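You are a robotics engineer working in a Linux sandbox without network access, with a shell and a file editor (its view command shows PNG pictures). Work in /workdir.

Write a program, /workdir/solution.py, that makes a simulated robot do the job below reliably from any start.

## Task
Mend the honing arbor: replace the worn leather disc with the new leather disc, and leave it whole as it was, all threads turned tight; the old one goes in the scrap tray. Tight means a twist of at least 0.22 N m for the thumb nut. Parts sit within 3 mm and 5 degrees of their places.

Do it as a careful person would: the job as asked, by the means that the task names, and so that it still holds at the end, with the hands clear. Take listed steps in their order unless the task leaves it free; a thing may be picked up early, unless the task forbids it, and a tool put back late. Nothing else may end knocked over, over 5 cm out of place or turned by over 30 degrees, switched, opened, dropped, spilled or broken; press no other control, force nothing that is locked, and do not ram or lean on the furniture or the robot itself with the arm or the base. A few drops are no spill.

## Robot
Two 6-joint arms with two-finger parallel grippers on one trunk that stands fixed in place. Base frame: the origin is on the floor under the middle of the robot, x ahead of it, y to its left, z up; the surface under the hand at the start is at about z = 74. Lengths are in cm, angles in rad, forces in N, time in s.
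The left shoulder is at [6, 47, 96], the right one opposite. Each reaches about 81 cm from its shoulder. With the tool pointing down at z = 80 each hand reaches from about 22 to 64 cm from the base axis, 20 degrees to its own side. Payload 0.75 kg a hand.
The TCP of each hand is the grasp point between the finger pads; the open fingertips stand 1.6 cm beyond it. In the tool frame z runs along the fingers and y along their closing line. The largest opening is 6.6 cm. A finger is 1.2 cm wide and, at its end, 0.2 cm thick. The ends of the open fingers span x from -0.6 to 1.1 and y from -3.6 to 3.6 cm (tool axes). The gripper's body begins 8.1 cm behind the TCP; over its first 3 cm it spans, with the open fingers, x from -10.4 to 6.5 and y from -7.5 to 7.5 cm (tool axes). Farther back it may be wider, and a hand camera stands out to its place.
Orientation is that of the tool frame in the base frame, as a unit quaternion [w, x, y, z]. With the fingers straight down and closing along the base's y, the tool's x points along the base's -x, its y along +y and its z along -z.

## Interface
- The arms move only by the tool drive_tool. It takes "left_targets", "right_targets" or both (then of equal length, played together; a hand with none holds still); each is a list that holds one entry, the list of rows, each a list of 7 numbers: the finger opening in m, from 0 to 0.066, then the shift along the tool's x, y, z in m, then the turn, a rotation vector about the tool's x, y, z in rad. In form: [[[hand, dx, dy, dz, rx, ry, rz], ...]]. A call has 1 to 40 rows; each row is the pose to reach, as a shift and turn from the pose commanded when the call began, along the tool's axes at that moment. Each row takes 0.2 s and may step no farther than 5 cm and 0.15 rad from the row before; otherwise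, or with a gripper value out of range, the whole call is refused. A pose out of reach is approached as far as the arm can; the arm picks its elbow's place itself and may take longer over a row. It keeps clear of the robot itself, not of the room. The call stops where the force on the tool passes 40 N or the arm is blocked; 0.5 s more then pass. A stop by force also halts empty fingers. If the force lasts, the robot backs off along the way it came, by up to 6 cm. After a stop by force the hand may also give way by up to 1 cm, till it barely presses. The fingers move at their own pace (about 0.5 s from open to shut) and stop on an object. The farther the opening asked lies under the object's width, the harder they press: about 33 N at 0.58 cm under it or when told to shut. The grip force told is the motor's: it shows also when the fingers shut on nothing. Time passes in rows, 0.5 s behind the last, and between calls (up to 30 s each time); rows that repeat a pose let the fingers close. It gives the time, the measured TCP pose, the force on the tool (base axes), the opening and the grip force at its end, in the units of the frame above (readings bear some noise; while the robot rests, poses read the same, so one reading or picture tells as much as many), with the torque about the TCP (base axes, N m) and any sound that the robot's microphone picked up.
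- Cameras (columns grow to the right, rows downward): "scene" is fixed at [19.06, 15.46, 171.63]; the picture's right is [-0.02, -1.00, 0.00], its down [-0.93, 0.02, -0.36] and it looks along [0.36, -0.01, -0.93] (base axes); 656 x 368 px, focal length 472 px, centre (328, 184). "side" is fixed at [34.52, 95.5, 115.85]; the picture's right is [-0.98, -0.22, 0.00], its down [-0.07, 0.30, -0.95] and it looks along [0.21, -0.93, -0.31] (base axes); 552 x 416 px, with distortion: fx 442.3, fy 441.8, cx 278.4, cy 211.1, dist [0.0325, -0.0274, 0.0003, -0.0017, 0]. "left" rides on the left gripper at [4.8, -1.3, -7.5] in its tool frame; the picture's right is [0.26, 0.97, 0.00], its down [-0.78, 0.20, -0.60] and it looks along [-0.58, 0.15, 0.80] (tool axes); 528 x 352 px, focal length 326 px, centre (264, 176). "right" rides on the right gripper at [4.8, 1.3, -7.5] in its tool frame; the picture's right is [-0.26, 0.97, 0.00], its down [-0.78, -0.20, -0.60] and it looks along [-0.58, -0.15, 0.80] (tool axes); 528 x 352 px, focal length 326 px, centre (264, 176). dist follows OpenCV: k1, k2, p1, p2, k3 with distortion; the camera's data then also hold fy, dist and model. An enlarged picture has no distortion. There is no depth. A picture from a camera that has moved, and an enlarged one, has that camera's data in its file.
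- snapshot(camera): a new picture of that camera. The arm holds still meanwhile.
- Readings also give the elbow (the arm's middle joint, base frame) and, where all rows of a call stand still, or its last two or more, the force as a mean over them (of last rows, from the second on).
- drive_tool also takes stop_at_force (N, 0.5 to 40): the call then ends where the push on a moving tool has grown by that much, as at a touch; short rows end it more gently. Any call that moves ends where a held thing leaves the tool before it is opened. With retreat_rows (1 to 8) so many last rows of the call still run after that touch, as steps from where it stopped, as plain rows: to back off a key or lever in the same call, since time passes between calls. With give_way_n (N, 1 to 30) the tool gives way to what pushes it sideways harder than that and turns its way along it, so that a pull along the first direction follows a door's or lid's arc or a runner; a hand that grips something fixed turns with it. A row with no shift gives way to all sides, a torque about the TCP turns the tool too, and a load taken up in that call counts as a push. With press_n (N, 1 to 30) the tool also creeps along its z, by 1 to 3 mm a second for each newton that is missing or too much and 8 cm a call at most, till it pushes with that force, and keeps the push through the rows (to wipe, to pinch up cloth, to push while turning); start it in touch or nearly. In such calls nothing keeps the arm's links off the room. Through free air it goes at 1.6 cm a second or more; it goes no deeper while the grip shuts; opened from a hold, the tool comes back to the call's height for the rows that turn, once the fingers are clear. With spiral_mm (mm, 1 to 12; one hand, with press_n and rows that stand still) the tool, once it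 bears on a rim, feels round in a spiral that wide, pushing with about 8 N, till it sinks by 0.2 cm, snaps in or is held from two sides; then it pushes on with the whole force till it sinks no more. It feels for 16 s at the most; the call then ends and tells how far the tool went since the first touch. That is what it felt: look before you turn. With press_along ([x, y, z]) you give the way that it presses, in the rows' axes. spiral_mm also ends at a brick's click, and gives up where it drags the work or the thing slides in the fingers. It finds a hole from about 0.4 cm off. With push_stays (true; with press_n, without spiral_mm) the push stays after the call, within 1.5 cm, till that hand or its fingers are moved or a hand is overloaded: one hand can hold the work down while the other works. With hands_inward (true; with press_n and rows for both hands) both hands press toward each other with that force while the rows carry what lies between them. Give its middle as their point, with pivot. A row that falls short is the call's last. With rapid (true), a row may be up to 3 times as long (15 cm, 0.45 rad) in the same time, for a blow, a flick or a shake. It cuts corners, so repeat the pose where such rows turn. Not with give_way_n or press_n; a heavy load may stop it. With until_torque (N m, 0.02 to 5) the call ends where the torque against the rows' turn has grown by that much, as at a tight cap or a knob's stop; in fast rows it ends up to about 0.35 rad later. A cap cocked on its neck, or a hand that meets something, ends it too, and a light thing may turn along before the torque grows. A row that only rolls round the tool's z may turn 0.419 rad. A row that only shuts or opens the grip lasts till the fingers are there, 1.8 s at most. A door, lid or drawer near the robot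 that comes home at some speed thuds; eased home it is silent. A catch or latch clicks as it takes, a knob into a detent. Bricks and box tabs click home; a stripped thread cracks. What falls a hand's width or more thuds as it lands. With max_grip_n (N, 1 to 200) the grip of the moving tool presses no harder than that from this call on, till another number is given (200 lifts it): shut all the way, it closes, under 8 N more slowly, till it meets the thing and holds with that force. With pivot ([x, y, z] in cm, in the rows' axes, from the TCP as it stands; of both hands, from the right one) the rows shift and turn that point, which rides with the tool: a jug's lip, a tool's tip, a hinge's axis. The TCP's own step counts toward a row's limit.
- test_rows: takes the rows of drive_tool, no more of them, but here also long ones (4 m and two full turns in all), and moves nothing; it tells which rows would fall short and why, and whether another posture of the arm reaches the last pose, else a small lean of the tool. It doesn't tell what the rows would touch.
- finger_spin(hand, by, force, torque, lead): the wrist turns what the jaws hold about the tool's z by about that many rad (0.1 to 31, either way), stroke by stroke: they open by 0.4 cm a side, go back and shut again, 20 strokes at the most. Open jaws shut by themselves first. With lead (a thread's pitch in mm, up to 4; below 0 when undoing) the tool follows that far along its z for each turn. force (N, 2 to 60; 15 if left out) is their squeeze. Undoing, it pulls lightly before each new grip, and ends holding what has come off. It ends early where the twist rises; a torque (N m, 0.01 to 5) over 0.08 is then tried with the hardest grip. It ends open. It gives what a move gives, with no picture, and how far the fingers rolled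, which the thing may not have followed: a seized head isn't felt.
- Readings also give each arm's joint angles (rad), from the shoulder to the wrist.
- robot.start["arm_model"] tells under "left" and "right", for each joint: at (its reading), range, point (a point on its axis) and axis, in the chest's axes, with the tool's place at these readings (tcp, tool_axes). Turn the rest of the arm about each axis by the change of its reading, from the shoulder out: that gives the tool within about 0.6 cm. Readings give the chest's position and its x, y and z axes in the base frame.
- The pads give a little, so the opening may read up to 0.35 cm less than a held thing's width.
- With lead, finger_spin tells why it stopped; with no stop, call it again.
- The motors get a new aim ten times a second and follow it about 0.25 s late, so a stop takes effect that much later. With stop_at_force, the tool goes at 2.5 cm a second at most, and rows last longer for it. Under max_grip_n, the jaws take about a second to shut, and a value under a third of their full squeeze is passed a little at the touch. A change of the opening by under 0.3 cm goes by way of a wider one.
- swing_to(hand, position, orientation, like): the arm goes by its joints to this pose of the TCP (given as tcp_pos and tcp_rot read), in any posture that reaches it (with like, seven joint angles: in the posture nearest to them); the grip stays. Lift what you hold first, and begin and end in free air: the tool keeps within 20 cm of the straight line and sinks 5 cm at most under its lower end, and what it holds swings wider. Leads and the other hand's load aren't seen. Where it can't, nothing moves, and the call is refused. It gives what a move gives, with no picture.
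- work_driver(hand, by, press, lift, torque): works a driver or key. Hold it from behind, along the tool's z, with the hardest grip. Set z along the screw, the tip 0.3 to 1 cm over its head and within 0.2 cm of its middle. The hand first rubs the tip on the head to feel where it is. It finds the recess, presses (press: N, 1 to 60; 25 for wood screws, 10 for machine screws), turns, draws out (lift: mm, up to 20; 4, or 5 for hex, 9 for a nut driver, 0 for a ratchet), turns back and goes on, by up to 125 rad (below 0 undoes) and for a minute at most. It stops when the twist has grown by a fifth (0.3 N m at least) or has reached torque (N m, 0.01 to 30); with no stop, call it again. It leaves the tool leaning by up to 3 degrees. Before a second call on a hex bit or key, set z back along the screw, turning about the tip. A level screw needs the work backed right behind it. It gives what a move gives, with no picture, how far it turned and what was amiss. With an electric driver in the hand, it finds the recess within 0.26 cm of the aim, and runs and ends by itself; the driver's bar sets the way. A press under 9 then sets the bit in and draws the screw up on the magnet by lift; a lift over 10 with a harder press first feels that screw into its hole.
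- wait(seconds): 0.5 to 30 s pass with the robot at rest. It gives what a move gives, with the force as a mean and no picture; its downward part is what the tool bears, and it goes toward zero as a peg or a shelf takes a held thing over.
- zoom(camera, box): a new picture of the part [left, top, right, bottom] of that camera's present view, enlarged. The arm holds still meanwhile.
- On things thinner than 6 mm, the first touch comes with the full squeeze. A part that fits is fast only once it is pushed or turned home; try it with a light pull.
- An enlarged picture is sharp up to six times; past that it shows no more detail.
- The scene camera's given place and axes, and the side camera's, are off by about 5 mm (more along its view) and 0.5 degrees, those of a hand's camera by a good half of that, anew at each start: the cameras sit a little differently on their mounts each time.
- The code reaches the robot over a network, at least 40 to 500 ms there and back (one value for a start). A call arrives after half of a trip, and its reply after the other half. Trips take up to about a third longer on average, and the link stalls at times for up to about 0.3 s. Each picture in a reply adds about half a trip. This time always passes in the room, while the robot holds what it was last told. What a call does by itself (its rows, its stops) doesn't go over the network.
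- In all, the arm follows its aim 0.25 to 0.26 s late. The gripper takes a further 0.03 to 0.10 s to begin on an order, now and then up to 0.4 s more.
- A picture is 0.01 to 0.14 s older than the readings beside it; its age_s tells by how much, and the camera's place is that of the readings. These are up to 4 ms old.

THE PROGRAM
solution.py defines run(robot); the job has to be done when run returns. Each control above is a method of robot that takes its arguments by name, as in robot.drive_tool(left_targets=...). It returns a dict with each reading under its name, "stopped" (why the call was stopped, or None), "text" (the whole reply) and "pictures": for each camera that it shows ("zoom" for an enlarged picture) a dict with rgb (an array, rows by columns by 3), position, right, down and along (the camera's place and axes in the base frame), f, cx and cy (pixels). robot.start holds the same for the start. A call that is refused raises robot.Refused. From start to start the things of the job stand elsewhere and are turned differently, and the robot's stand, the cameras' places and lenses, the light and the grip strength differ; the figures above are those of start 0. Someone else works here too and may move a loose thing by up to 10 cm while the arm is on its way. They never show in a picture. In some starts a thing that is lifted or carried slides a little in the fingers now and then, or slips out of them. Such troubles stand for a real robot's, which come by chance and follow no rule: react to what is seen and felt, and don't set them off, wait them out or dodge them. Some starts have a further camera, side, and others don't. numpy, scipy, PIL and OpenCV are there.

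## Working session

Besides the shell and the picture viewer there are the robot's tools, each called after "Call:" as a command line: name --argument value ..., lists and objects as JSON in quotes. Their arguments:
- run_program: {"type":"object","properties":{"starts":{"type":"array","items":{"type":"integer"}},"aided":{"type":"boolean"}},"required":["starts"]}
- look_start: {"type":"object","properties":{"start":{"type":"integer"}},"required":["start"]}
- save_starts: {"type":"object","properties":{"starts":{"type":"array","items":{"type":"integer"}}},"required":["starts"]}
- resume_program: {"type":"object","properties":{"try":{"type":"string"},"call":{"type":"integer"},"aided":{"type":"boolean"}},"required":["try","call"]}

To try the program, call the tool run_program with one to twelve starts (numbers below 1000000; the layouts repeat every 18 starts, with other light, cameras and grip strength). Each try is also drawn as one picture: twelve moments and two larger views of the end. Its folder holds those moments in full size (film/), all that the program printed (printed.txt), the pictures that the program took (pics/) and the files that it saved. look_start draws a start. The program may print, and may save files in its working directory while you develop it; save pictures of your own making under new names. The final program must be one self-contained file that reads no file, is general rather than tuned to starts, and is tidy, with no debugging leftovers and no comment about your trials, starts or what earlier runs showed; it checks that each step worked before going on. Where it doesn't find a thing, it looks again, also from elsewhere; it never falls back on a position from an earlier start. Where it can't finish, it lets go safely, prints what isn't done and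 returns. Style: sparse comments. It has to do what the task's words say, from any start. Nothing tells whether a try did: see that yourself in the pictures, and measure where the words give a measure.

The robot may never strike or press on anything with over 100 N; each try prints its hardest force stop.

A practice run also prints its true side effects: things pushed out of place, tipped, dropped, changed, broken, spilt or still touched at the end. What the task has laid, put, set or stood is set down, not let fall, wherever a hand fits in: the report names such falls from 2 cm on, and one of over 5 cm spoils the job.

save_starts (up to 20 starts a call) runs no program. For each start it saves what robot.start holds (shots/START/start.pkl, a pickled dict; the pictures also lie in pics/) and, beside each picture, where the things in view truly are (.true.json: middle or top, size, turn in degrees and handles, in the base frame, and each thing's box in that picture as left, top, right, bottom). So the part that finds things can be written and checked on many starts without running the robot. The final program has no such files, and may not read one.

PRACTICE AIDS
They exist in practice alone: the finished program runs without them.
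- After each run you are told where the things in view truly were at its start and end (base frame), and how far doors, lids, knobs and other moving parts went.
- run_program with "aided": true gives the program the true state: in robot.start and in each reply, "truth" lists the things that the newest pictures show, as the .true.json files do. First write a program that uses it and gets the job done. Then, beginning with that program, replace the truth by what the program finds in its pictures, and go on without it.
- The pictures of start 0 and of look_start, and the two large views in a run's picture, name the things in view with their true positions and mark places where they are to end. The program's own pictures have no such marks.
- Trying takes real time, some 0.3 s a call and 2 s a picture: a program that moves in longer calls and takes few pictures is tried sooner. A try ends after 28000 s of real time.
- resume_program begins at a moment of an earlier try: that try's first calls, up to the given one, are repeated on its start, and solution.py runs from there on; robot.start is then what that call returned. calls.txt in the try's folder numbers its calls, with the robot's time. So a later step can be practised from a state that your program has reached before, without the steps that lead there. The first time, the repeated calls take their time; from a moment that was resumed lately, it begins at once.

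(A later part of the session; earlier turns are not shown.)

```bash
cd /workdir && cat src/d_arm.py
```

```text
# ---- Arms

class Arm:
    JOINTS = [0, 1, 3, 4, 5, 6]
    STRETCH = 59.6
    SLACK = np.array([0.5, 1.5, 1.0, 0.7, 0.7, 2.0]) / 1000
    # A joint comes to rest behind its aim, by about this much going down and going up.
    LAGS = np.array([[-2, -40, -13, -2.5, -3, -4], [2, -5, 0, 2.5, 4, 4]]) / 1000

    def __init__(self, robot, name):
        self.robot, self.name, self.side = robot, name, 1 if name == "left" else -1
        start = robot.start
        model = start["arm_model"][name]
        self.zero, self.limits, self.axes, self.points = (
            np.array(model[key])[self.JOINTS] for key in ("at", "range", "axis", "point"))
        self.points += start["chest position"]
        self.axes = unit(self.axes)
        self.shoulder = self.points[1]
        u, _, v = np.linalg.svd(np.array(model["tool_axes"]).T)
        self.home = Pose(np.array(start[name + "_tcp_pos"]), u @ v)
        self.hand_length = norm(self.points[4] - self.home.p)
        self.roll_sense = np.sign(self.axes[5] @ self.home.axis)
        self.skew, self.levelled = np.eye(3), False
        self.opening, self.part, self.hold = OPEN, None, None
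        self.take_in(start)
        self.lags = self.LAGS.copy()
        self.aim = self.resting_aim(self.q)

        self.given_mount = Pose(np.array([4.82, -1.275 * self.side, -7.49]), rotation(UP * -0.2588 * self.side)
                                @ rotation([0, -0.6394, 0]) @ rotation(UP * np.pi / 2))
        self.mount = Pose(self.given_mount.p, self.given_mount.R)
        self.camera_bias = self.home.p - (View(start["pictures"][name]).camera @ self.given_mount.inverse()).p

    def take_in(self, reply):
        self.position = np.array(reply[self.name + "_tcp_pos"])
        self.width = reply[self.name + "_gripper_width"]
        self.moment = np.array(reply[self.name + "_moment"])
        q = np.array(reply[self.name + "_joint angles"])[self.JOINTS]
        pose, jacobian = self.forward(q)
        j = jacobian[:3]
        self.q = q + j.T @ np.linalg.solve(j @ j.T + 10 * np.eye(3), self.position - pose.p)

    def forward(self, q):
        link, axes, points = upright([0, 0, 0]), [], []
        for axis, point, turn in zip(self.axes, self.points, q - self.zero):
            axes.append(link.R @ axis)
            points.append(link.apply(point))
            R = rotation(axis * turn)
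            link = link @ Pose(point - R @ point, R)
        tool = link @ self.home
        return tool, np.vstack([np.cross(axes, tool.p - np.array(points)).T, np.array(axes).T])

    def joints_for(self, pose, q):
        R = self.skew_at(pose.p).T @ pose.R
        for _ in range(30):
            now, jacobian = self.forward(q)
            error = np.r_[pose.p - now.p, rotation_vector(R @ now.R.T)]
            if norm(error) < 1e-4:
                break
            step = np.linalg.lstsq(jacobian, error, rcond=1e-6)[0]
            q = q + step * min(1, 0.3 / np.abs(step).max())
            q[2] = max(q[2], 0.27)
        if norm(error[:3]) > 1 or np.any(q < self.limits[:, 0]) or np.any(q > self.limits[:, 1]):
            raise Trouble(f"a pose is out of the {self.name} arm's reach")
        return q

    def skew_at(self, p):
        """Turns the tool's axes as they are read into the true ones."""
        swivel = rotation(UP * heading(p - self.shoulder))
        return swivel @ self.skew @ swivel.T

    def level(self, view, seen):
        """Correct the skew by a thing that stands upright; gives its corrected pose."""
        turn, swivel = aligning(seen.axis, UP), rotation(UP * heading(view.tool.p - self.shoulder))
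        self.skew, self.levelled = swivel.T @ turn @ swivel @ self.skew, True
        return Pose(view.tool.p + turn @ (seen.p - view.tool.p), turn @ seen.R)

    @property
    def pose(self):
        return Pose(self.position, self.skew_at(self.position) @ self.forward(self.q)[0].R)

    @property
    def roll(self):
        return self.roll_sense * self.q[5]

    def outward(self, p):
        return unit(flat(p - self.shoulder))

    def yaw(self, pose):
        """The hand's heading, counted so that no turn between two of them passes the wrist's end stop."""
        bearing = heading(pose.p - self.shoulder)
        return bearing + wrap(heading(np.cross(pose.R[:, 1], UP)) - bearing)

    def spare_reach(self, pose):
        wrist = pose.p - self.hand_length * (self.skew_at(pose.p).T @ pose.axis)
        return self.STRETCH - norm(wrist - self.shoulder)

    def over(self, p, lean=0.0, yaw=0.0, axis=UP):
        """The tool pointing down an axis, its camera toward the shoulder, leaning about the closing line."""
        R = aligning(UP, axis) @ rotation(UP * (heading(p - self.shoulder) + yaw))
        return Pose(np.array(p, float), R @ rotation([0, -lean, 0]) @ DOWN)

    def within_reach(self, pose, spare=0.0):
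        for _ in range(8):
            lean = np.clip((spare - self.spare_reach(pose)) / self.hand_length, 0, 0.12)
            pose = Pose(pose.p, rotation(np.cross(self.outward(pose.p), UP) * lean) @ pose.R)
        return pose

    def drive(self, rows, aim, **options):
        """Rows are opening, shift and turn; aim is where they end, in joint angles."""
        rows = [[float(x) for x in (*np.array(row[:4]) / 100, *row[4:])] for row in rows]
        reply = self.robot.drive_tool(**{self.name + "_targets": [rows]}, **options)
        self.take_in(reply)
        self.aim = self.q if reply["stopped"] else aim
        return reply["stopped"]

    def follow(self, aims):
        path = [self.aim]
        for aim in aims:
            step = self.forward(path[-1])[0].inverse() @ self.forward(aim)[0]
            n = int(max(norm(step.p) / 4.7, norm(rotation_vector(step.R)) / 0.14)) + 1
            path += list(np.linspace(path[-1], aim, n + 1)[1:])
        for first in range(1, len(path), 40):
            batch, origin = path[first:first + 40], self.forward(self.aim)[0].inverse()
            steps = [origin @ self.forward(aim)[0] for aim in batch]
            stopped = self.drive([[self.opening, *step.p, *rotation_vector(step.R)] for step in steps], batch[-1])
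            if stopped:
                raise Trouble(f"the {self.name} arm {stopped}")

    def load(self, q):
        """The shoulder's lag grows with the arm's outreach."""
        return np.array([1, 0.35 + 0.65 * (np.sin(q[1] + 0.2) + np.sin(q[1] + q[2])) / 1.7, 1, 1, 1, 1])

    def leading_aim(self, q, way):
        return q + np.where(way > 0, self.lags[1], self.lags[0]) * self.load(q)

    def resting_aim(self, q):
        return q + self.lags.mean(axis=0) * self.load(q)

    def swing(self, pose):
        """Unlike a move, this also makes the aim exactly known."""
        q = self.joints_for(pose, self.q)
        x, y, z, w = Rotation.from_matrix(self.forward(q)[0].R).as_quat().tolist()
        self.take_in(self.robot.swing_to(hand=self.name, position=pose.p.tolist(), orientation=[w, x, y, z],
                                         like=np.insert(q, 2, 0).tolist()))
        self.aim = q

    def move(self, *poses, speed=20.0):
        """Go through the poses in straight lines, leading each joint by its lag."""
        path, last = [], self.pose
        for pose in poses:
            spin = UP * (self.yaw(pose) - self.yaw(last))
            turn = rotation_vector(rotation(-spin) @ pose.R @ last.R.T)
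            n = int(max(norm(pose.p - last.p) / (0.2 * speed), norm(turn + spin) / 0.11)) + 1
            shares = np.arange(1, n + 1) / n
            if pose is poses[-1] and speed > 4:
                shares = np.r_[shares[:-1], 1 - 0.4 / n, 1 - 0.1 / n, 1]
            path += [Pose(last.p + (pose.p - last.p) * s, rotation(spin * s) @ rotation(turn * s) @ last.R) for s in shares]
            last = pose
        q, reached, aims, way = self.q, self.q, [], np.zeros(6)
        for pose in path:
            q = self.joints_for(self.within_reach(pose), q)
            moves = np.abs(q - reached) > np.where((q - reached) * way > 0, 0, self.SLACK)
            way, reached = np.where(moves, np.sign(q - reached), way), np.where(moves, q, reached)
            aims.append(np.where(way, self.leading_aim(reached, way), self.resting_aim(reached)))
        self.follow(aims + aims[-1:] * 2 + [self.resting_aim(q)])

    def nudge(self, step, free=True):
        """Turn single joints a little; friction holds the others."""
        goal, moves = self.q + step, np.abs(step) > self.SLACK
        lead = np.where(moves, self.leading_aim(goal, step), self.aim)
        ramp = [lead - moves * step * s for s in np.linspace(1, 0, int(np.abs(step).max() / 0.008) + 2)[1:]]
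        self.follow(ramp + [lead] * 2 + [np.where(moves, self.resting_aim(goal), self.aim)])
        for i in np.flatnonzero(moves & free):
            self.lags[int(step[i] > 0), i] += 0.6 * np.clip(goal[i] - self.q[i], -0.008, 0.008)
        leeway = np.array([0, 0.015, 0, 0.006, 0.006, 0])
        self.lags = np.clip(self.lags, self.LAGS - leeway, self.LAGS + leeway)

    def leverage(self, point):
        """How each joint shifts a point that rides with the tool."""
        jacobian = self.forward(self.q)[1]
        return jacobian[:3] + np.cross(jacobian[3:].T, self.pose.R @ point).T

    def trim(self, goal, point=TIP, across=0.08, height=0.15):
        """Bring a point of the tool to the goal, by shoulder and wrist alone."""
        for _ in range(8):
            error = goal - self.pose.apply(point)
            wrong = np.array([abs(error[2]) > height] + [norm(error[:2]) > across] * 2)
            if not wrong.any():
                return
            if norm(error[:2]) > 0.6:
                self.move(self.pose.shifted(error), speed=3)
                continue
            joints, step = np.array([1, 3, 4])[wrong], np.zeros(6)
            step[joints] = np.linalg.lstsq(self.leverage(point)[:, joints], error, rcond=None)[0]
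            self.nudge(step)

    def rise(self, by, free=True):
        self.nudge(np.eye(6)[1] * by / self.leverage(TIP)[2, 1], free)

    def roll_to(self, angle, step=0.41, opening=None, **options):
        by = angle - self.roll_sense * self.aim[5]
        turns = np.linspace(0, by, min(int(abs(by) / step), 37) + 2)
        if opening is None:
            turns = turns[1:]
        else:
            self.opening = opening
        rows = [[self.opening, 0, 0, 0, 0, 0, turn] for turn in turns]
        return self.drive(rows, np.r_[self.aim[:5], self.roll_sense * angle], **options)

    def grip(self, opening, **options):
        self.opening = min(opening, OPEN)
        self.drive([[self.opening] + [0.0] * 6] * 2, self.aim, **options)

    def view(self):
        """A picture of the hand's camera, placed where the camera truly is."""
        view = View(self.robot.snapshot(camera=self.name)["pictures"][self.name])
        tool = (view.camera @ self.given_mount.inverse()).shifted(self.camera_bias)
        view.tool = Pose(tool.p, self.skew_at(tool.p) @ tool.R)
        if self.mount.score < 0.95 and self.width > OPEN - 0.2:
            self.find_mount(view)
        view.camera = view.tool @ self.mount
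        for side in (-1, 1):
            lines = finger_lines(self.width, side)[::2]
            view.cover(view.tool.apply(np.array([start + s * way for start, way, _ in lines for s in (0, 7)])))
        if self.part:
            self.check_hold(view)
        return view

    def find_mount(self, view):
        view, fingers = copy(view), finger_model(self.width)
        view.camera = self.given_mount
        guess = view.slide(fingers, upright([0, 0, 0]), 1.0)
        seen = view.fit(fingers, guess, [0.4] * 3 + [0.005] * 3, (16, 12, 8, 5, 3, 2))
        if seen.score > max(self.mount.score, 0.7):
            self.mount = seen.inverse() @ self.given_mount
            self.mount.score = seen.score

    def grips(self, part):
        return self.opening == 0 and -0.7 < self.width - 2 * part.radius < 0.12

    def check_hold(self, view):
        """Measure how the held part sits in the fingers, and leave it out of the view."""
        part, model, guess = self.part, part_model(self.part), view.tool @ self.hold
        if self.width < 0.5:
            raise Trouble(f"the {part.name} has left the fingers")
        seen = view.locate(part, model, guess, 0.2, 0.06)
        if seen is None or seen.score < 0.75:
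            seen = best([seen, view.locate(part, model, guess, 0.7, 0.25)])
        if seen:
            self.hold = view.tool.inverse() @ seen
        self.hold.score = seen.score if seen else 0
        view.cover((view.tool @ self.hold).apply(np.vstack([circle(24) * part.radius + UP * z for z in (0, part.height)])))
```

```bash
cd /workdir && cat src/e_job.py
```

```text
# ---- The job

class Job:
    CRUISE = TABLE + 20.5
    STROKE = 2.9
    BESIDE = -0.3, 8.0, 19.5
    # Corners of the hand in its own frame: fingers, rail, camera and the block behind.
    HAND = np.array([[x, side * y, z] for side in (-1, 0, 1) for x, y, z in (
        (2.5, 5, -5), (-2.5, 5, -5), (3, 7.5, -7), (-3, 7.5, -7), (7, 2, -6.5), (-7, 4.5, -10),
        (-11, 4.5, -9), (-12.5, 4.5, -12), (3, 4, -14))] + [[0.25, 3.6, 0], [0.25, -3.6, 0]], float)

    def __init__(self, robot):
        self.robot = robot
        self.arms = [Arm(robot, "left"), Arm(robot, "right")]
        self.stack = [WORN, FELT, FLANGE, NUT]
        self.places = {}
        self.overviews = []
        self.side_bias = np.zeros(3)
        self.undone = 0.0

    def steps(self):
        return ([("find the things", self.survey, ())]
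                + [(f"take off the {part.name}", self.take_off, (part,)) for part in (NUT, FLANGE, FELT, WORN)]
                + [(f"put on the {part.name}", self.put_on, (part,)) for part in (NEW, FELT, FLANGE, NUT)]
                + [("tighten the thumb nut", self.tighten, ()), ("lay the worn disc in the scrap tray", self.scrap, ())])

    def mend(self):
        steps = self.steps()
        for i, (_, step, arguments) in enumerate(steps):
            if not self.attempt(step, *arguments):
                print("Not done:", "; ".join(name for name, _, _ in steps[i:]))
                break
        for arm in self.arms:
            self.attempt(self.withdraw, arm)

    def attempt(self, step, *arguments):
        for _ in range(4):
            try:
                step(*arguments)
                return True
            except (Trouble, self.robot.Refused) as trouble:
                print("Trouble:", trouble)
                for arm in self.arms:
                    if arm.width < 0.5:
                        arm.part = None
        return False

    # -- Going about

    def travel(self, arm, pose):
        start = arm.pose
        corners = [end.shifted(UP * (self.CRUISE - end.p[2])) for end in (start, pose) if end.p[2] < self.CRUISE - 2]
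        near = norm(flat(pose.p - start.p)) < 3 and norm(rotation_vector(pose.R @ start.R.T)) < 0.4
        arm.move(*([] if near else corners), pose)

    def lookout(self, arm, bearing, distance=25.0):
        return arm.over(flat(arm.shoulder) + rotation(UP * -bearing * arm.side) @ [distance, 0, TABLE + 29])

    def withdraw(self, arm):
        if arm.part:
            self.park(arm)
        if arm.opening == 0:
            arm.grip(arm.width + 1.2)
        self.travel(arm, self.lookout(arm, 0.3))

    def nearest_arm(self, thing):
        return min(self.arms, key=lambda arm: norm(self.places[thing].p - arm.shoulder))

    def clearance(self, tool):
        """The least distance between the hand and the arbor."""
        points = tool.apply(self.HAND) - self.places[ARBOR].p
        return np.maximum(norm(points[:, :2]) - REEDED.radius, points[:, 2] - ARBOR.height).min()

    def doubt(self, tool):
        """The share of the hand that is not in space seen to be empty."""
        points = tool.apply(self.HAND)
        return 1 - np.any([view.looks_flat(points) for view in self.overviews], axis=0).mean()

    # -- Looking

    def model(self, thing):
        return {ARBOR: arbor_model(self.stack), TRAY: tray_model}.get(thing) or part_model(thing)

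    def scene(self):
        return View(self.robot.snapshot(camera="scene")["pictures"]["scene"])

    def sights(self, arm):
        yield arm.view()
        yield self.scene()
        for bearing, distance in ((0.7, 25), (0.2, 25), (1.1, 30), (0.3, 42), (0.9, 45), (0.6, 50), (-0.3, 30), (0.6, 15)):
            self.travel(arm, self.lookout(arm, bearing, distance))
            yield arm.view()
            if bearing < 0.25:
                yield self.scene()

    def find(self, thing, arm, inspect):
        """Inspect a thing where it was last seen; if it is not there, wherever it seems to be."""
        def guesses():
            yield self.places.get(thing)
            for view in self.sights(arm):
                yield view.search(thing, self.model(thing))

        for guess in guesses():
            seen = guess and inspect(guess)
            if seen:
                self.places[thing] = seen
                return seen
        raise Trouble(f"the {thing.name} is not to be found")

    def survey(self):
        for arm in self.arms:
            arm.view()
            arm.swing(self.lookout(arm, 0.8 if arm is self.arm else 0.3))
        self.find(ARBOR, self.arm, lambda guess: guess)
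        self.arm = self.nearest_arm(ARBOR)
        self.find(ARBOR, self.arm, self.level_on_arbor)
        self.overviews = []
        for bearing in (1.2, 0.85, 0.45):
            self.travel(self.arm, self.lookout(self.arm, bearing))
            self.overviews.append(self.arm.view())
        self.overviews.append(self.scene())
        for thing in (NEW, TRAY):
            seen = best(view.search(thing, self.model(thing)) for view in self.overviews)
            if seen:
                self.places[thing] = seen

    def see_arbor(self, guess, back, aside, height, shift):
        """Look at the arbor from a place given relative to it."""
        arm = self.arm
        out = arm.outward(guess.p)
        p = guess.p - back * out + aside * arm.side * np.cross(out, UP) + height * UP
        self.travel(arm, Pose(p, self.over_arbor(guess).R))
        view = arm.view()
        return view, view.locate(ARBOR, self.model(ARBOR), guess, shift, 0.02 if arm.levelled else 0.08)

    def level_on_arbor(self, guess):
        for _ in range(2):
            view, seen = self.see_arbor(upright(flat(guess.p) + UP * TABLE), 9, 0, 22, 3)
            if not seen:
                return None
            guess = self.arm.level(view, seen)
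        return guess

    def arbor_from_side(self, guess):
        for _ in range(3):
            _, seen = self.see_arbor(guess, *self.BESIDE, 1.5)
            if not seen:
                return None
            moved, guess = norm(flat(seen.p - guess.p)), righted(seen)
            if moved < 1:
                return guess.shifted(self.side_bias)

    def arbor_from_above(self, guess):
        _, seen = self.see_arbor(guess, 0.5, 0, 18.7, 0.7)
        return seen and righted(seen)

    def over_arbor(self, arbor):
        return self.arm.within_reach(self.arm.over(arbor.p + UP * 18), 0.3)

    def is_seated(self, part):
        """Look whether the part is the top one on the spindle, and keep the stack up to date."""
        arm, below = self.arm, [other for other in self.stack if other.seat < part.seat]
        if arm.opening < OPEN:
            arm.grip(OPEN)
        self.stack = below + [part]
        view, arbor = self.see_arbor(self.places[ARBOR], *self.BESIDE, 1.5)
        if not arbor:
            self.stack = below
            arbor = self.find(ARBOR, arm, self.arbor_from_side)
            view = arm.view()
        seat = arbor @ upright(UP * part.seat)
        rises = np.array([0, 0.5, 1]) * THREAD if part is NUT else [0]
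        seen = best(view.locate(part, part_model(part), seat.shifted(UP * rise), [0.02, 0.02, 0.3], 0.02) for rise in rises)
        play = 0.3 + THREAD * (part is NUT)
        seated = bool(seen) and seen.score > 0.55 and norm(flat(seen.p - seat.p)) < 0.4 and -0.4 < seen.p[2] - seat.p[2] < play
        self.stack = below + [part] if seated else below
        self.places[ARBOR] = righted(arbor).shifted(self.side_bias)
        return seated

    # -- Handling

    def grasp_pose(self, arm, part, place, lean=0.0, yaw=0.0):
        R = arm.over(place.p, lean, yaw, place.axis).R
        tips = place.apply(UP * (part.grip - TIP[2] + 0.5 * abs(np.sin(lean))))
        return Pose(tips - R @ TIP + 0.3 * (R[:, 2] + place.axis), R)

    def arbor_lean(self):
        return angle(self.over_arbor(self.places[ARBOR]).axis, -UP)

    def choose_grasp(self, arm, part, place, wanted_lean):
        def cost(choice):
            lean, yaw = choice
            tool = self.grasp_pose(arm, part, place, lean, yaw)
            return (10 * max(0.5 - arm.spare_reach(tool), 0) + 5 * max(2 - self.clearance(tool), 0)
                    + 5 * self.doubt(tool) + 1.6 * abs(lean - wanted_lean) ** 0.5 + 0.5 * abs(yaw))

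        leans = wanted_lean + np.array([0, 0.15, 0.3, 0.45, 0.6, -0.2, -0.4])
        return min(((lean, yaw) for lean in leans[leans < 0.75] for yaw in np.arange(-2.5, 2.6, 0.5)), key=cost)

    def close_on(self, arm, part, place):
        arm.grip(0, max_grip_n=200)
        if not arm.grips(part):
            arm.grip(OPEN)
            raise Trouble(f"the fingers missed the {part.name}")
        arm.part, arm.hold = part, arm.pose.inverse() @ place
        arm.hold.p[1] -= arm.hold.apply(UP * part.height / 2)[1]

    def pick_up(self, arm, part, wanted_lean=0.0):
        """Lift a part that lies loose."""
        choice = None

        def inspect(guess):
            nonlocal choice
            for _ in range(4):
                choice = self.choose_grasp(arm, part, guess, wanted_lean)
                self.travel(arm, self.grasp_pose(arm, part, guess, *choice) @ upright([2.5, 0, -5]))
                view = arm.view()
                seen = view.locate(part, part_model(part), guess, 2, 0.25)
                if seen and not arm.levelled and angle(seen.axis, UP) < 0.15:
                    seen = arm.level(view, seen)
                if seen and angle(seen.axis, UP) < 0.08:
                    seen = righted(seen, part.height)
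                if not seen or (norm(seen.p - guess.p) < 1 and angle(seen.axis, guess.axis) < 0.1):
                    return seen
                guess = seen

        if arm.opening < OPEN:
            arm.grip(OPEN)
        place = self.find(part, arm, inspect)
        grasp = self.grasp_pose(arm, part, place, *choice)
        arm.move(grasp.shifted(place.axis * 2.2), grasp, speed=4)
        arm.trim(grasp.apply(TIP), across=0.2, height=0.2)
        if not arm.view().locate(part, part_model(part), place, 0.4, 0.1):
            raise Trouble(f"the {part.name} is not between the fingers")
        self.close_on(arm, part, place)
        arm.move(arm.pose.shifted(UP * 3), speed=8)
        arm.view()

    def holding_at(self, arm, p):
        """The tool's pose that has the held part upright, its underside at p."""
        R = arm.over(p).R
        R = aligning(R @ arm.hold.axis, UP) @ R
        R = arm.within_reach(Pose(p - R @ arm.hold.p, R)).R
        return Pose(p - R @ arm.hold.p, R)

    def set_down(self, arm, p):
        part = arm.part
        arm.move(self.holding_at(arm, p + UP), self.holding_at(arm, p - UP * 0.5), speed=4)
        place = arm.pose @ arm.hold
        if place.p[2] > p[2] + 1.2:
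            raise Trouble(f"something is in the way of the {part.name}")
        arm.grip(OPEN)
        arm.part, self.places[part] = None, righted(place, 0)
        clear = arm.pose.shifted(UP * 4)
        arm.move(clear, clear @ upright([2.5, 0, -1]), speed=10)
        seen = arm.view().locate(part, part_model(part), self.places[part], 1, 0.1)
        self.places[part] = seen or self.places[part]
        return seen

    def free_spots(self, arm, also_for=None):
        spots = table_grid(1.5)
        for user in filter(None, (arm, also_for)):
            distance = norm(flat(spots - user.shoulder))
            spots = spots[(distance > 29) & (distance < 57)]
        for thing, place in self.places.items():
            if thing is not arm.part and thing not in self.stack:
                spots = spots[norm(flat(spots - place.p)) > thing.radius + 6]
        patches = spots[:, None] + np.vstack([circle(16) * 6, circle(8) * 3])
        spots = spots[np.any([view.bare(patches) for view in self.overviews], axis=0).all(axis=1)]
        spots = spots[np.argsort(norm(spots - self.places[ARBOR].p) + 0.5 * spots[:, 0])]
        return (spot for spot in spots if self.clearance(self.holding_at(arm, spot)) > 4
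                and self.doubt(self.holding_at(arm, spot)) < 0.15)

    def park(self, arm, also_for=None):
        """Set the held part down on a free piece of the table."""
        taken = []
        for spot in self.free_spots(arm, also_for):
            if all(norm(spot - other) > 6 for other in taken):
                self.travel(arm, self.holding_at(arm, spot + UP * 5))
                view, points = arm.view(), spot + np.vstack([circle(24) * r for r in (2, 3.5, 5)])
                if view.bare(points).sum() >= view.shows(view.pixels(points)).sum() - 3:
                    return self.set_down(arm, spot)
                taken.append(spot)
        raise Trouble(f"there is no free place for the {arm.part.name}")

    # -- At the spindle

    def reach_round(self, part, rise=0.0):
        """Bring the open fingers round the top part on the spindle."""
        arm = self.arm
        from_side = self.places[ARBOR].p - self.side_bias
        arbor = self.find(ARBOR, arm, self.arbor_from_above)
        if norm(arbor.p - from_side) < 0.7:
            self.side_bias = arbor.p - from_side
        place = arbor @ upright(UP * (part.seat + rise))
        grasp = self.grasp_pose(arm, part, place, self.arbor_lean())
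        if part is NUT:
            R = arm.within_reach(arm.over(arbor.p + UP * 16.4)).R
            grasp = Pose(place.p + UP * 1.1 - R[:, 2] * (part.grip - 1.1), R)
            arm.opening = 4.8
        arm.move(grasp.shifted(UP * (part.height + 0.3)), grasp, speed=4)
        arm.trim(grasp.apply(TIP), across=0.1)
        return place

    def take_off(self, part):
        arm = self.arm
        if arm.part is None:
            if not self.is_seated(part):
                self.pick_up(arm, part)
            elif part is NUT:
                self.unscrew(self.reach_round(part))
            else:
                self.close_on(arm, part, self.reach_round(part))
        to_top = self.places[ARBOR].apply(UP * SPINDLE_TOP) - arm.pose.apply(arm.hold.p)
        if norm(to_top[:2]) < 1.5 and to_top[2] > -0.8:
            arm.move(arm.pose.shifted(UP * (to_top[2] + 1.5)), speed=4)
        self.stack = [other for other in self.stack if other is not part]
        arm.view()
        self.park(arm, self.nearest_arm(TRAY) if part is WORN and TRAY in self.places else None)

    def keep_at(self, p):
        self.arm.trim(p, np.zeros(3), across=0.15, height=0.25)

    def unscrew(self, place):
        """Undo the nut stroke by stroke, and end with it in the fingers."""
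        arm = self.arm
        station, whole = arm.position, TURNS * 2 * np.pi

        def undo_to(angle):
            before = arm.roll
            stopped = arm.roll_to(angle)
            self.undone += before - arm.roll
            if stopped:
                arm.grip(OPEN)
                raise Trouble(f"undoing the nut {stopped}")

        while self.undone < 2 * whole:
            arm.grip(0, max_grip_n=200)
            if not arm.grips(NUT):
                arm.grip(OPEN)
                raise Trouble("the fingers missed the thumb nut")
            if self.undone + arm.roll > whole + 1:
                undo_to(0)
                before = arm.pose
                arm.rise(1.0, free=False)
                if arm.position[2] - before.p[2] > 0.4:
                    arm.part, arm.hold = NUT, before.inverse() @ place.shifted(UP * THREAD)
                    return
            undo_to(-self.STROKE)
            arm.roll_to(self.STROKE, opening=4.8)
            self.keep_at(station + UP * 0.8 * THREAD * min(self.undone / whole, 1))
        raise Trouble("the thumb nut does not come off")

    def put_on(self, part):
        arm = self.arm
        if arm.part is None:
            if part in self.stack and self.is_seated(part):
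                return
            self.pick_up(arm, part, self.arbor_lean())
        arbor = self.places[ARBOR]
        if angle(self.over_arbor(arbor).R @ arm.hold.axis, UP) > 0.14:
            self.park(arm)
            self.pick_up(arm, part, self.arbor_lean())
        arbor = self.find(ARBOR, arm, self.arbor_from_side)
        self.stack.append(part)
        self.thread_on(arbor.apply(UP * SPINDLE_TOP))
        seat = arbor.apply(UP * (part.seat + THREAD * (part is NUT)))
        if part is not NUT:
            arm.move(arm.pose.shifted(UP * (seat[2] - 0.3 - arm.pose.apply(arm.hold.p)[2])), speed=3)
        note("seat", arm.pose.apply(arm.hold.p) - seat)
        if arm.pose.apply(arm.hold.p)[2] > seat[2] + 1:
            raise Trouble(f"the {part.name} sticks on the spindle")
        arm.grip(OPEN)
        arm.part = None
        if not self.is_seated(part):
            raise Trouble(f"the {part.name} is not in its place")

    def thread_on(self, top):
        """Lower the held part's bore over the spindle's tip, trying round the aim if it lands on the tip."""
        arm = self.arm
        arm.move(self.holding_at(arm, top + UP * 2), self.holding_at(arm, top + UP * 0.6), speed=6)
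        for offset in np.vstack([np.zeros(3), 0.17 * circle(6), 0.32 * circle(10)]):
            for _ in range(3):
                lever, hold = arm.leverage(arm.hold.p)[:, 1], arm.hold
                arm.trim(top + offset + 0.5 * lever / lever[2], hold.p, across=0.04, height=0.2)
                arm.view()
                note("hover", arm.pose.apply(arm.hold.p) - top, ps(arm.hold)); tr(arm.part, ARBOR)
                if norm(arm.hold.p - hold.p) < 0.06:
                    break
            for push in (0.6, 1.0):
                arm.rise(top[2] - push - arm.pose.apply(arm.hold.p)[2], free=False)
                note("dip", arm.pose.apply(arm.hold.p) - top)
                if arm.pose.apply(arm.hold.p)[2] < top[2] - 0.3:
                    return
            arm.rise(0.6)
        raise Trouble(f"the {arm.part.name} does not go over the spindle")

    def tighten(self):
        arm = self.arm
        self.reach_round(NUT, THREAD)
        station, turned = arm.position, 0.0
        for _ in range(12):
            arm.grip(0, max_grip_n=200)
            if not arm.grips(NUT):
                arm.grip(OPEN)
                raise Trouble("the fingers missed the thumb nut")
            before = arm.roll
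            stopped = arm.roll_to(self.STROKE, 0.41 if turned < 28 else 0.16, until_torque=0.15)
            turned += arm.roll - before
            note("stroke", turned, arm.moment, arm.width, arm.position - station); tr(NUT, ARBOR)
            if stopped:
                break
            arm.roll_to(-self.STROKE, opening=4.8)
            self.keep_at(station - UP * min(THREAD * turned / (TURNS * 2 * np.pi) + 0.1, THREAD - 0.1))
        arm.roll_to(0, opening=4.8)
        arm.grip(0)
        for _ in range(12):
            arm.roll_to(arm.roll_sense * arm.aim[5] + 0.03)
            note("final", arm.aim[5], arm.roll, arm.moment, arm.width); tr(NUT, ARBOR)
            if -arm.moment[2] > 0.42:
                break
        arm.grip(OPEN)
        self.is_seated(NUT)

    # -- The scrap

    def scrap(self):
        if TRAY not in self.places:
            self.find(TRAY, next(arm for arm in self.arms if arm is not self.arm), lambda guess: guess)
        arm = self.nearest_arm(TRAY)
        if arm is not self.arm:
            self.withdraw(self.arm)

        def inspect(guess):
            out = arm.outward(guess.p)
            p = flat(guess.p) - 10 * out + 15 * arm.side * np.cross(out, UP) + UP * (TABLE + 25)
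            self.travel(arm, Pose(p, arm.over(guess.p).R))
            seen = arm.view().locate(TRAY, tray_model, guess, 3, 0.04)
            return seen if seen and seen.score > 0.7 else None

        if arm.part is None:
            lean = angle(arm.within_reach(arm.over(self.places[TRAY].p + UP * 4), 1).axis, -UP)
            self.pick_up(arm, WORN, min(lean, 0.6))
        tray = self.find(TRAY, arm, inspect)
        floor = flat(tray.apply(UP * TRAY.height)) + UP * (TABLE + 0.4)
        self.travel(arm, self.holding_at(arm, floor + UP * 7))
        arm.view().locate(TRAY, tray_model, tray, 1, 0.04)
        if not self.set_down(arm, floor):
            raise Trouble("the worn disc is not seen in the tray")


def righted(pose, height=SPINDLE_TOP):
    """The pose set upright about the point at that height on its axis."""
    return upright(pose.apply(UP * height) - UP * height, heading(pose.R[:, 0]))


def run(robot):
    Job(robot).mend()
```

```bash
cd /workdir && cat dev/wrap.py build.sh dev/show.py dev/replay.py dev/lib.py dev/sub.py
```

```text
import pickle as _pickle, time as _time, traceback as _tb
class _Log:
    def __init__(s, robot):
        s._r = robot; s.start = robot.start; s.Refused = robot.Refused; s.log = []; s.truth = {}; s.notes = []; s.t = 0; s.lines = []; s._upd(robot.start)
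    def _upd(s, r):
        for t in r.get('truth', []):
            if 'centre' in t: s.truth[t['name']] = t
        s.t = r.get('time', s.t)
    def __getattr__(s, name):
        def call(**k):
            if s.t > _LIMIT: raise SystemError('time limit')
            r = getattr(s._r, name)(**k); s._upd(r); s.log.append((name, k, dict(r, pictures={c: {a: b for a, b in p.items() if a != 'rgb'} for c, p in r['pictures'].items()})))
            if r['stopped']: note('STOP', name, r['stopped'])
            snd = [l for l in r['text'].split('\n') if 'sound' in l.lower() or 'microph' in l.lower()]
            if snd: note('SOUND', snd)
            return r
        return call
_L = None; _LIMIT = 900
def note(*a):
    _L.lines.append(f'[{len(_L.log)} {_L.t:.0f}s] ' + ' '.join(f'{x:.3f}' if isinstance(x, float) else str(x) for x in a))
_print = print
def print(*a):
    note('PRINT', *a); _print(f'[{len(_L.log)}]', ' '.join(map(str, a))[:110])
_NAMES = {'arbor': 'arbor foot', 'new leather disc': 'leather disc'}
def tr(*things):
    names = [_NAMES.get(t.name, t.name) for t in things]
    _L.lines[-1] += ' | true ' + ' '.join(f"{_L.truth[n]['centre']} y{_L.truth[n]['yaw']:.0f} t{_L.truth[n]['tilt']}" for n in names if n in _L.truth)
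def ps(p): return p and f'{np.round(p.p,2)} tilt {np.round(np.degrees(p.axis[:2]),1)} s {p.score:.2f}'
def _hook(cls, name, after=None, before=None):
    f = getattr(cls, name)
    def g(self, *a, **k):
        if before: before(self, *a, **k)
        r = f(self, *a, **k)
        if after: after(self, r, *a, **k)
        return r
    setattr(cls, name, g)
def _seen(tag):
    def f(v, r, thing, model, *a):
        pose = r or (a[0] if a else None)
        if pose:
            uv = v.outline(model, pose)[1]
            _L.notes.append(dict(kind=tag, n=v.n, thing=thing.name, ok=bool(r), p=pose.p, R=pose.R, score=pose.score, uv=uv[v.shows(uv)].astype(np.float32),
                                 cam=(v.camera.p, v.camera.R), clear=np.packbits(v.clear), guess=a and (a[0].p, a[0].R, *a[1:]), stack=[t.name for t in _L.job.stack]))
        note(tag, thing.name, ps(r), *(['mid', np.round(r.apply(UP * (SPINDLE_TOP if thing is ARBOR else thing.height / 2)), 2)] if r else [])); tr(thing)
    return f
_hook(View, '__init__', lambda v, r, p: setattr(v, 'n', len(_L.log)))
_hook(View, 'locate', _seen('locate')); _hook(View, 'search', _seen('search'))
_hook(Job, '__init__', lambda j, r, robot: setattr(_L, 'job', j))
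_hook(Arm, 'move', lambda s, r, *p, **k: note('  move', s.name[0], np.round(p[-1].p, 1), 'err', np.round(s.position - p[-1].p, 2), 'lean', round(np.degrees(angle(s.pose.axis, -UP)))))
def _nb(s, step, free=True): s._q0 = s.q.copy()
_hook(Arm, 'nudge', lambda s, r, step, free=True: note('  nudge', np.round(step[[1,3,4]] * 1000, 1), 'got', np.round((s.q - s._q0)[:5] * 1000, 1), 'lags', np.round(s.lags[:, [1,3,4]].T.ravel() * 1000)), _nb)
_hook(Arm, 'trim', lambda s, r, goal, point=TIP, **k: note('  trim', np.round(s.pose.apply(point) - goal, 2)))
_hook(Arm, 'grip', lambda s, r, o, **k: note('  grip', float(o), s.width))
_hook(Arm, 'level', lambda s, r, *a: note('  skew', np.degrees(rotation_vector(s.skew)), 'mount', s.mount.p - s.given_mount.p, s.mount.score))
_hook(Job, 'choose_grasp', lambda s, r, *a: note('  grasp', np.array(r)))
for _n in ('survey', 'take_off', 'put_on', 'tighten', 'scrap', 'withdraw', 'park', 'pick_up', 'set_down', 'thread_on'):
    _hook(Job, _n, None, lambda s, *a, _n=_n: note('==', _n, *[x.name for x in a if hasattr(x, 'name')]))
_run = run
def run(robot):
    global _L
    _L = _Log(robot); t0 = _time.time(); np.set_printoptions(suppress=True, precision=2, linewidth=200)
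    try: _run(_L)
    except Exception: note(_tb.format_exc()); _print(_tb.format_exc()[-300:])
    finally:
        _pickle.dump((robot.start, _L.log), open('log.pkl', 'wb')); _pickle.dump(_L.notes, open('notes.pkl', 'wb'))
        open('notes.txt', 'w').write('\n'.join(' '.join(l.split()).replace('[ ', '[') if '\n' not in l else l for l in _L.lines) + '\n')
        _print('real', round(_time.time() - t0), 'cpu', round(_time.process_time()), 'sim', _L.t)
#!/bin/bash
cd /workdir; cat src/*.py $@ > solution.py; python3 -c "import ast;ast.parse(open('solution.py').read())"; python3 -m pyflakes solution.py 2>/dev/null
# usage: show.py RUN [lo hi] [thing-substring] [crop]
from lib import *
import os
def pics(run):
    start,log=pickle.load(open(f'/workdir/runs/{run}/log.pkl','rb'))
    files=sorted((f for f in glob.glob(f'/workdir/runs/{run}/pics/*.png') if not os.path.basename(f).startswith('000')),key=lambda f:int(os.path.basename(f).split('_')[0]))
    idx=[i+1 for i,(n,k,r) in enumerate(log) if r['pictures']]
    assert len(idx)==len(files),(len(idx),len(files))
    return {i:dict(list(log[i-1][2]['pictures'].values())[0],file=f) for i,f in zip(idx,files)},log
def notes(run): return pickle.load(open(f'/workdir/runs/{run}/notes.pkl','rb'))
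def view_of(P,n):
    p=P[n['n']]; v=View(dict(p,rgb=cv2.imread(p['file'])[...,::-1])); v.camera=Pose(*n['cam'])
    v.clear=np.unpackbits(n['clear'])[:v.clear.size].reshape(v.clear.shape); return v
THINGS={t.name:t for t in (ARBOR,TRAY,WORN,NEW,FELT,FLANGE,NUT)}
if __name__=='__main__':
    ims=[]; lo,hi=int(sys.argv[2]),int(sys.argv[3]); sub=sys.argv[4] if len(sys.argv)>4 else ''; crop=float(sys.argv[5]) if len(sys.argv)>5 else None
    for run in sys.argv[1].split(','):
        P,_=pics(run); N=[n for n in notes(run) if lo<=n['n']<=hi and sub in n['thing']]
        for i in sorted({n['n'] for n in N}|({i for i in P if lo<=i<=hi} if not sub else set())):
            ns=[n for n in N if n['n']==i and len(n['uv'])]
            if crop and not ns: continue
            v=View(dict(P[i],rgb=cv2.imread(P[i]['file'])[...,::-1]))
            ims.append(overlay(v,[n['uv'] for n in ns],crop,300,f'{run[9:]}:{i} '+' '.join(f"{n['thing'][:3]} {n['score']*n['ok']:.2f}" for n in ns)))
    print(len(ims)); ims=ims[:20 if crop else 12]
    mont(ims,'/workdir/dev/m.png',min(len(ims),5 if crop else 3),1 if crop or len(ims)<7 else .8)
from show import *
class End(BaseException): pass
class Replay:
    class Refused(Exception): pass
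    def __init__(s,run,upto=9999):
        s.P,s.log=pics(run); s.start=pickle.load(open(f'/workdir/runs/{run}/log.pkl','rb'))[0]; s.i=0; s.upto=min(upto,len(s.log))
    def __getattr__(s,name):
        def call(**k):
            if s.i>=s.upto or s.log[s.i][0]!=name: raise End(s.i,name)
            r=dict(s.log[s.i][2]); s.i+=1
            r['pictures']={c:dict(p,rgb=cv2.imread(s.P[s.i]['file'])[...,::-1]) for c,p in r['pictures'].items()}
            return r
        return call
def replay(run,upto=9999):
    ns={}; src=open(f'/workdir/runs/{run}/solution.py').read(); exec(compile(src,'solution','exec'),ns)
    ns['_L']=ns['_Log'](Replay(run,upto)); ns['_print']=lambda *a:None
    try: ns['_run'](ns['_L'])
    except End as e: print('replay ended',e)
    return ns['_L'].job,ns
import glob
for f in sorted(glob.glob('/workdir/src/*.py')): exec(compile(open(f).read(),f,'exec'))
import pickle, json, sys, time
from mont import mont
np.set_printoptions(suppress=True,linewidth=200,precision=2)
def shot(s): return pickle.load(open(f'/workdir/shots/{s}/start.pkl','rb'))
def truths(s):
    out={}
    for f in glob.glob(f'/workdir/shots/{s}/pics/*.true.json'):
        j=json.load(open(f))
        for t in (j if isinstance(j,list) else j['things']):
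            if 'centre' in t: out[t['name']]=t
    return out
def overlay(v,uvs,crop=None,size=400,text='',gamma=.8):
    im=(255*v.rgb[...,::-1]**gamma).astype(np.uint8).copy()
    if crop:
        a=np.concatenate(uvs); c=(a.min(0)+a.max(0))/2; r=(a.max(0)-a.min(0)).max()/2*crop; k=size/2/r
        M=np.array([[k,0,size/2-k*c[0]],[0,k,size/2-k*c[1]]]); im=cv2.warpAffine(im,M,(size,size),flags=cv2.INTER_CUBIC)
    else: M=np.eye(2,3)
    for uv,col in zip(uvs,[(0,255,255),(0,0,255),(255,0,255),(255,255,0)]*9):
        for u in uv@M[:,:2].T+M[:,2]:
            if np.abs(u).max()<5000: cv2.circle(im,tuple(np.round(u*16).astype(int)),10,col,-1,cv2.LINE_AA,4)
    cv2.putText(im,text,(4,16),0,.5,(0,0,255),1); return im
def sub(f,*pairs):
    f='/workdir/'+f; s=open(f).read()
    for a,b in zip(pairs[::2],pairs[1::2]):
        assert a in s,(f,a); s=s.replace(a,b)
    open(f,'w').write(s)
def redef(f,name,text):
    import re
    f='/workdir/'+f; s=open(f).read()
    m=re.search(r'^( *)def %s\('%name,s,re.M); ind=len(m.group(1))
    e=re.compile(r'\n\n+(?= {0,%d}\S)|\n*\Z'%ind).search(s,m.end())
    open(f,'w').write(s[:m.start()]+text.strip('\n')+s[e.start():] if text else s[:m.start()]+s[e.end():])
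```

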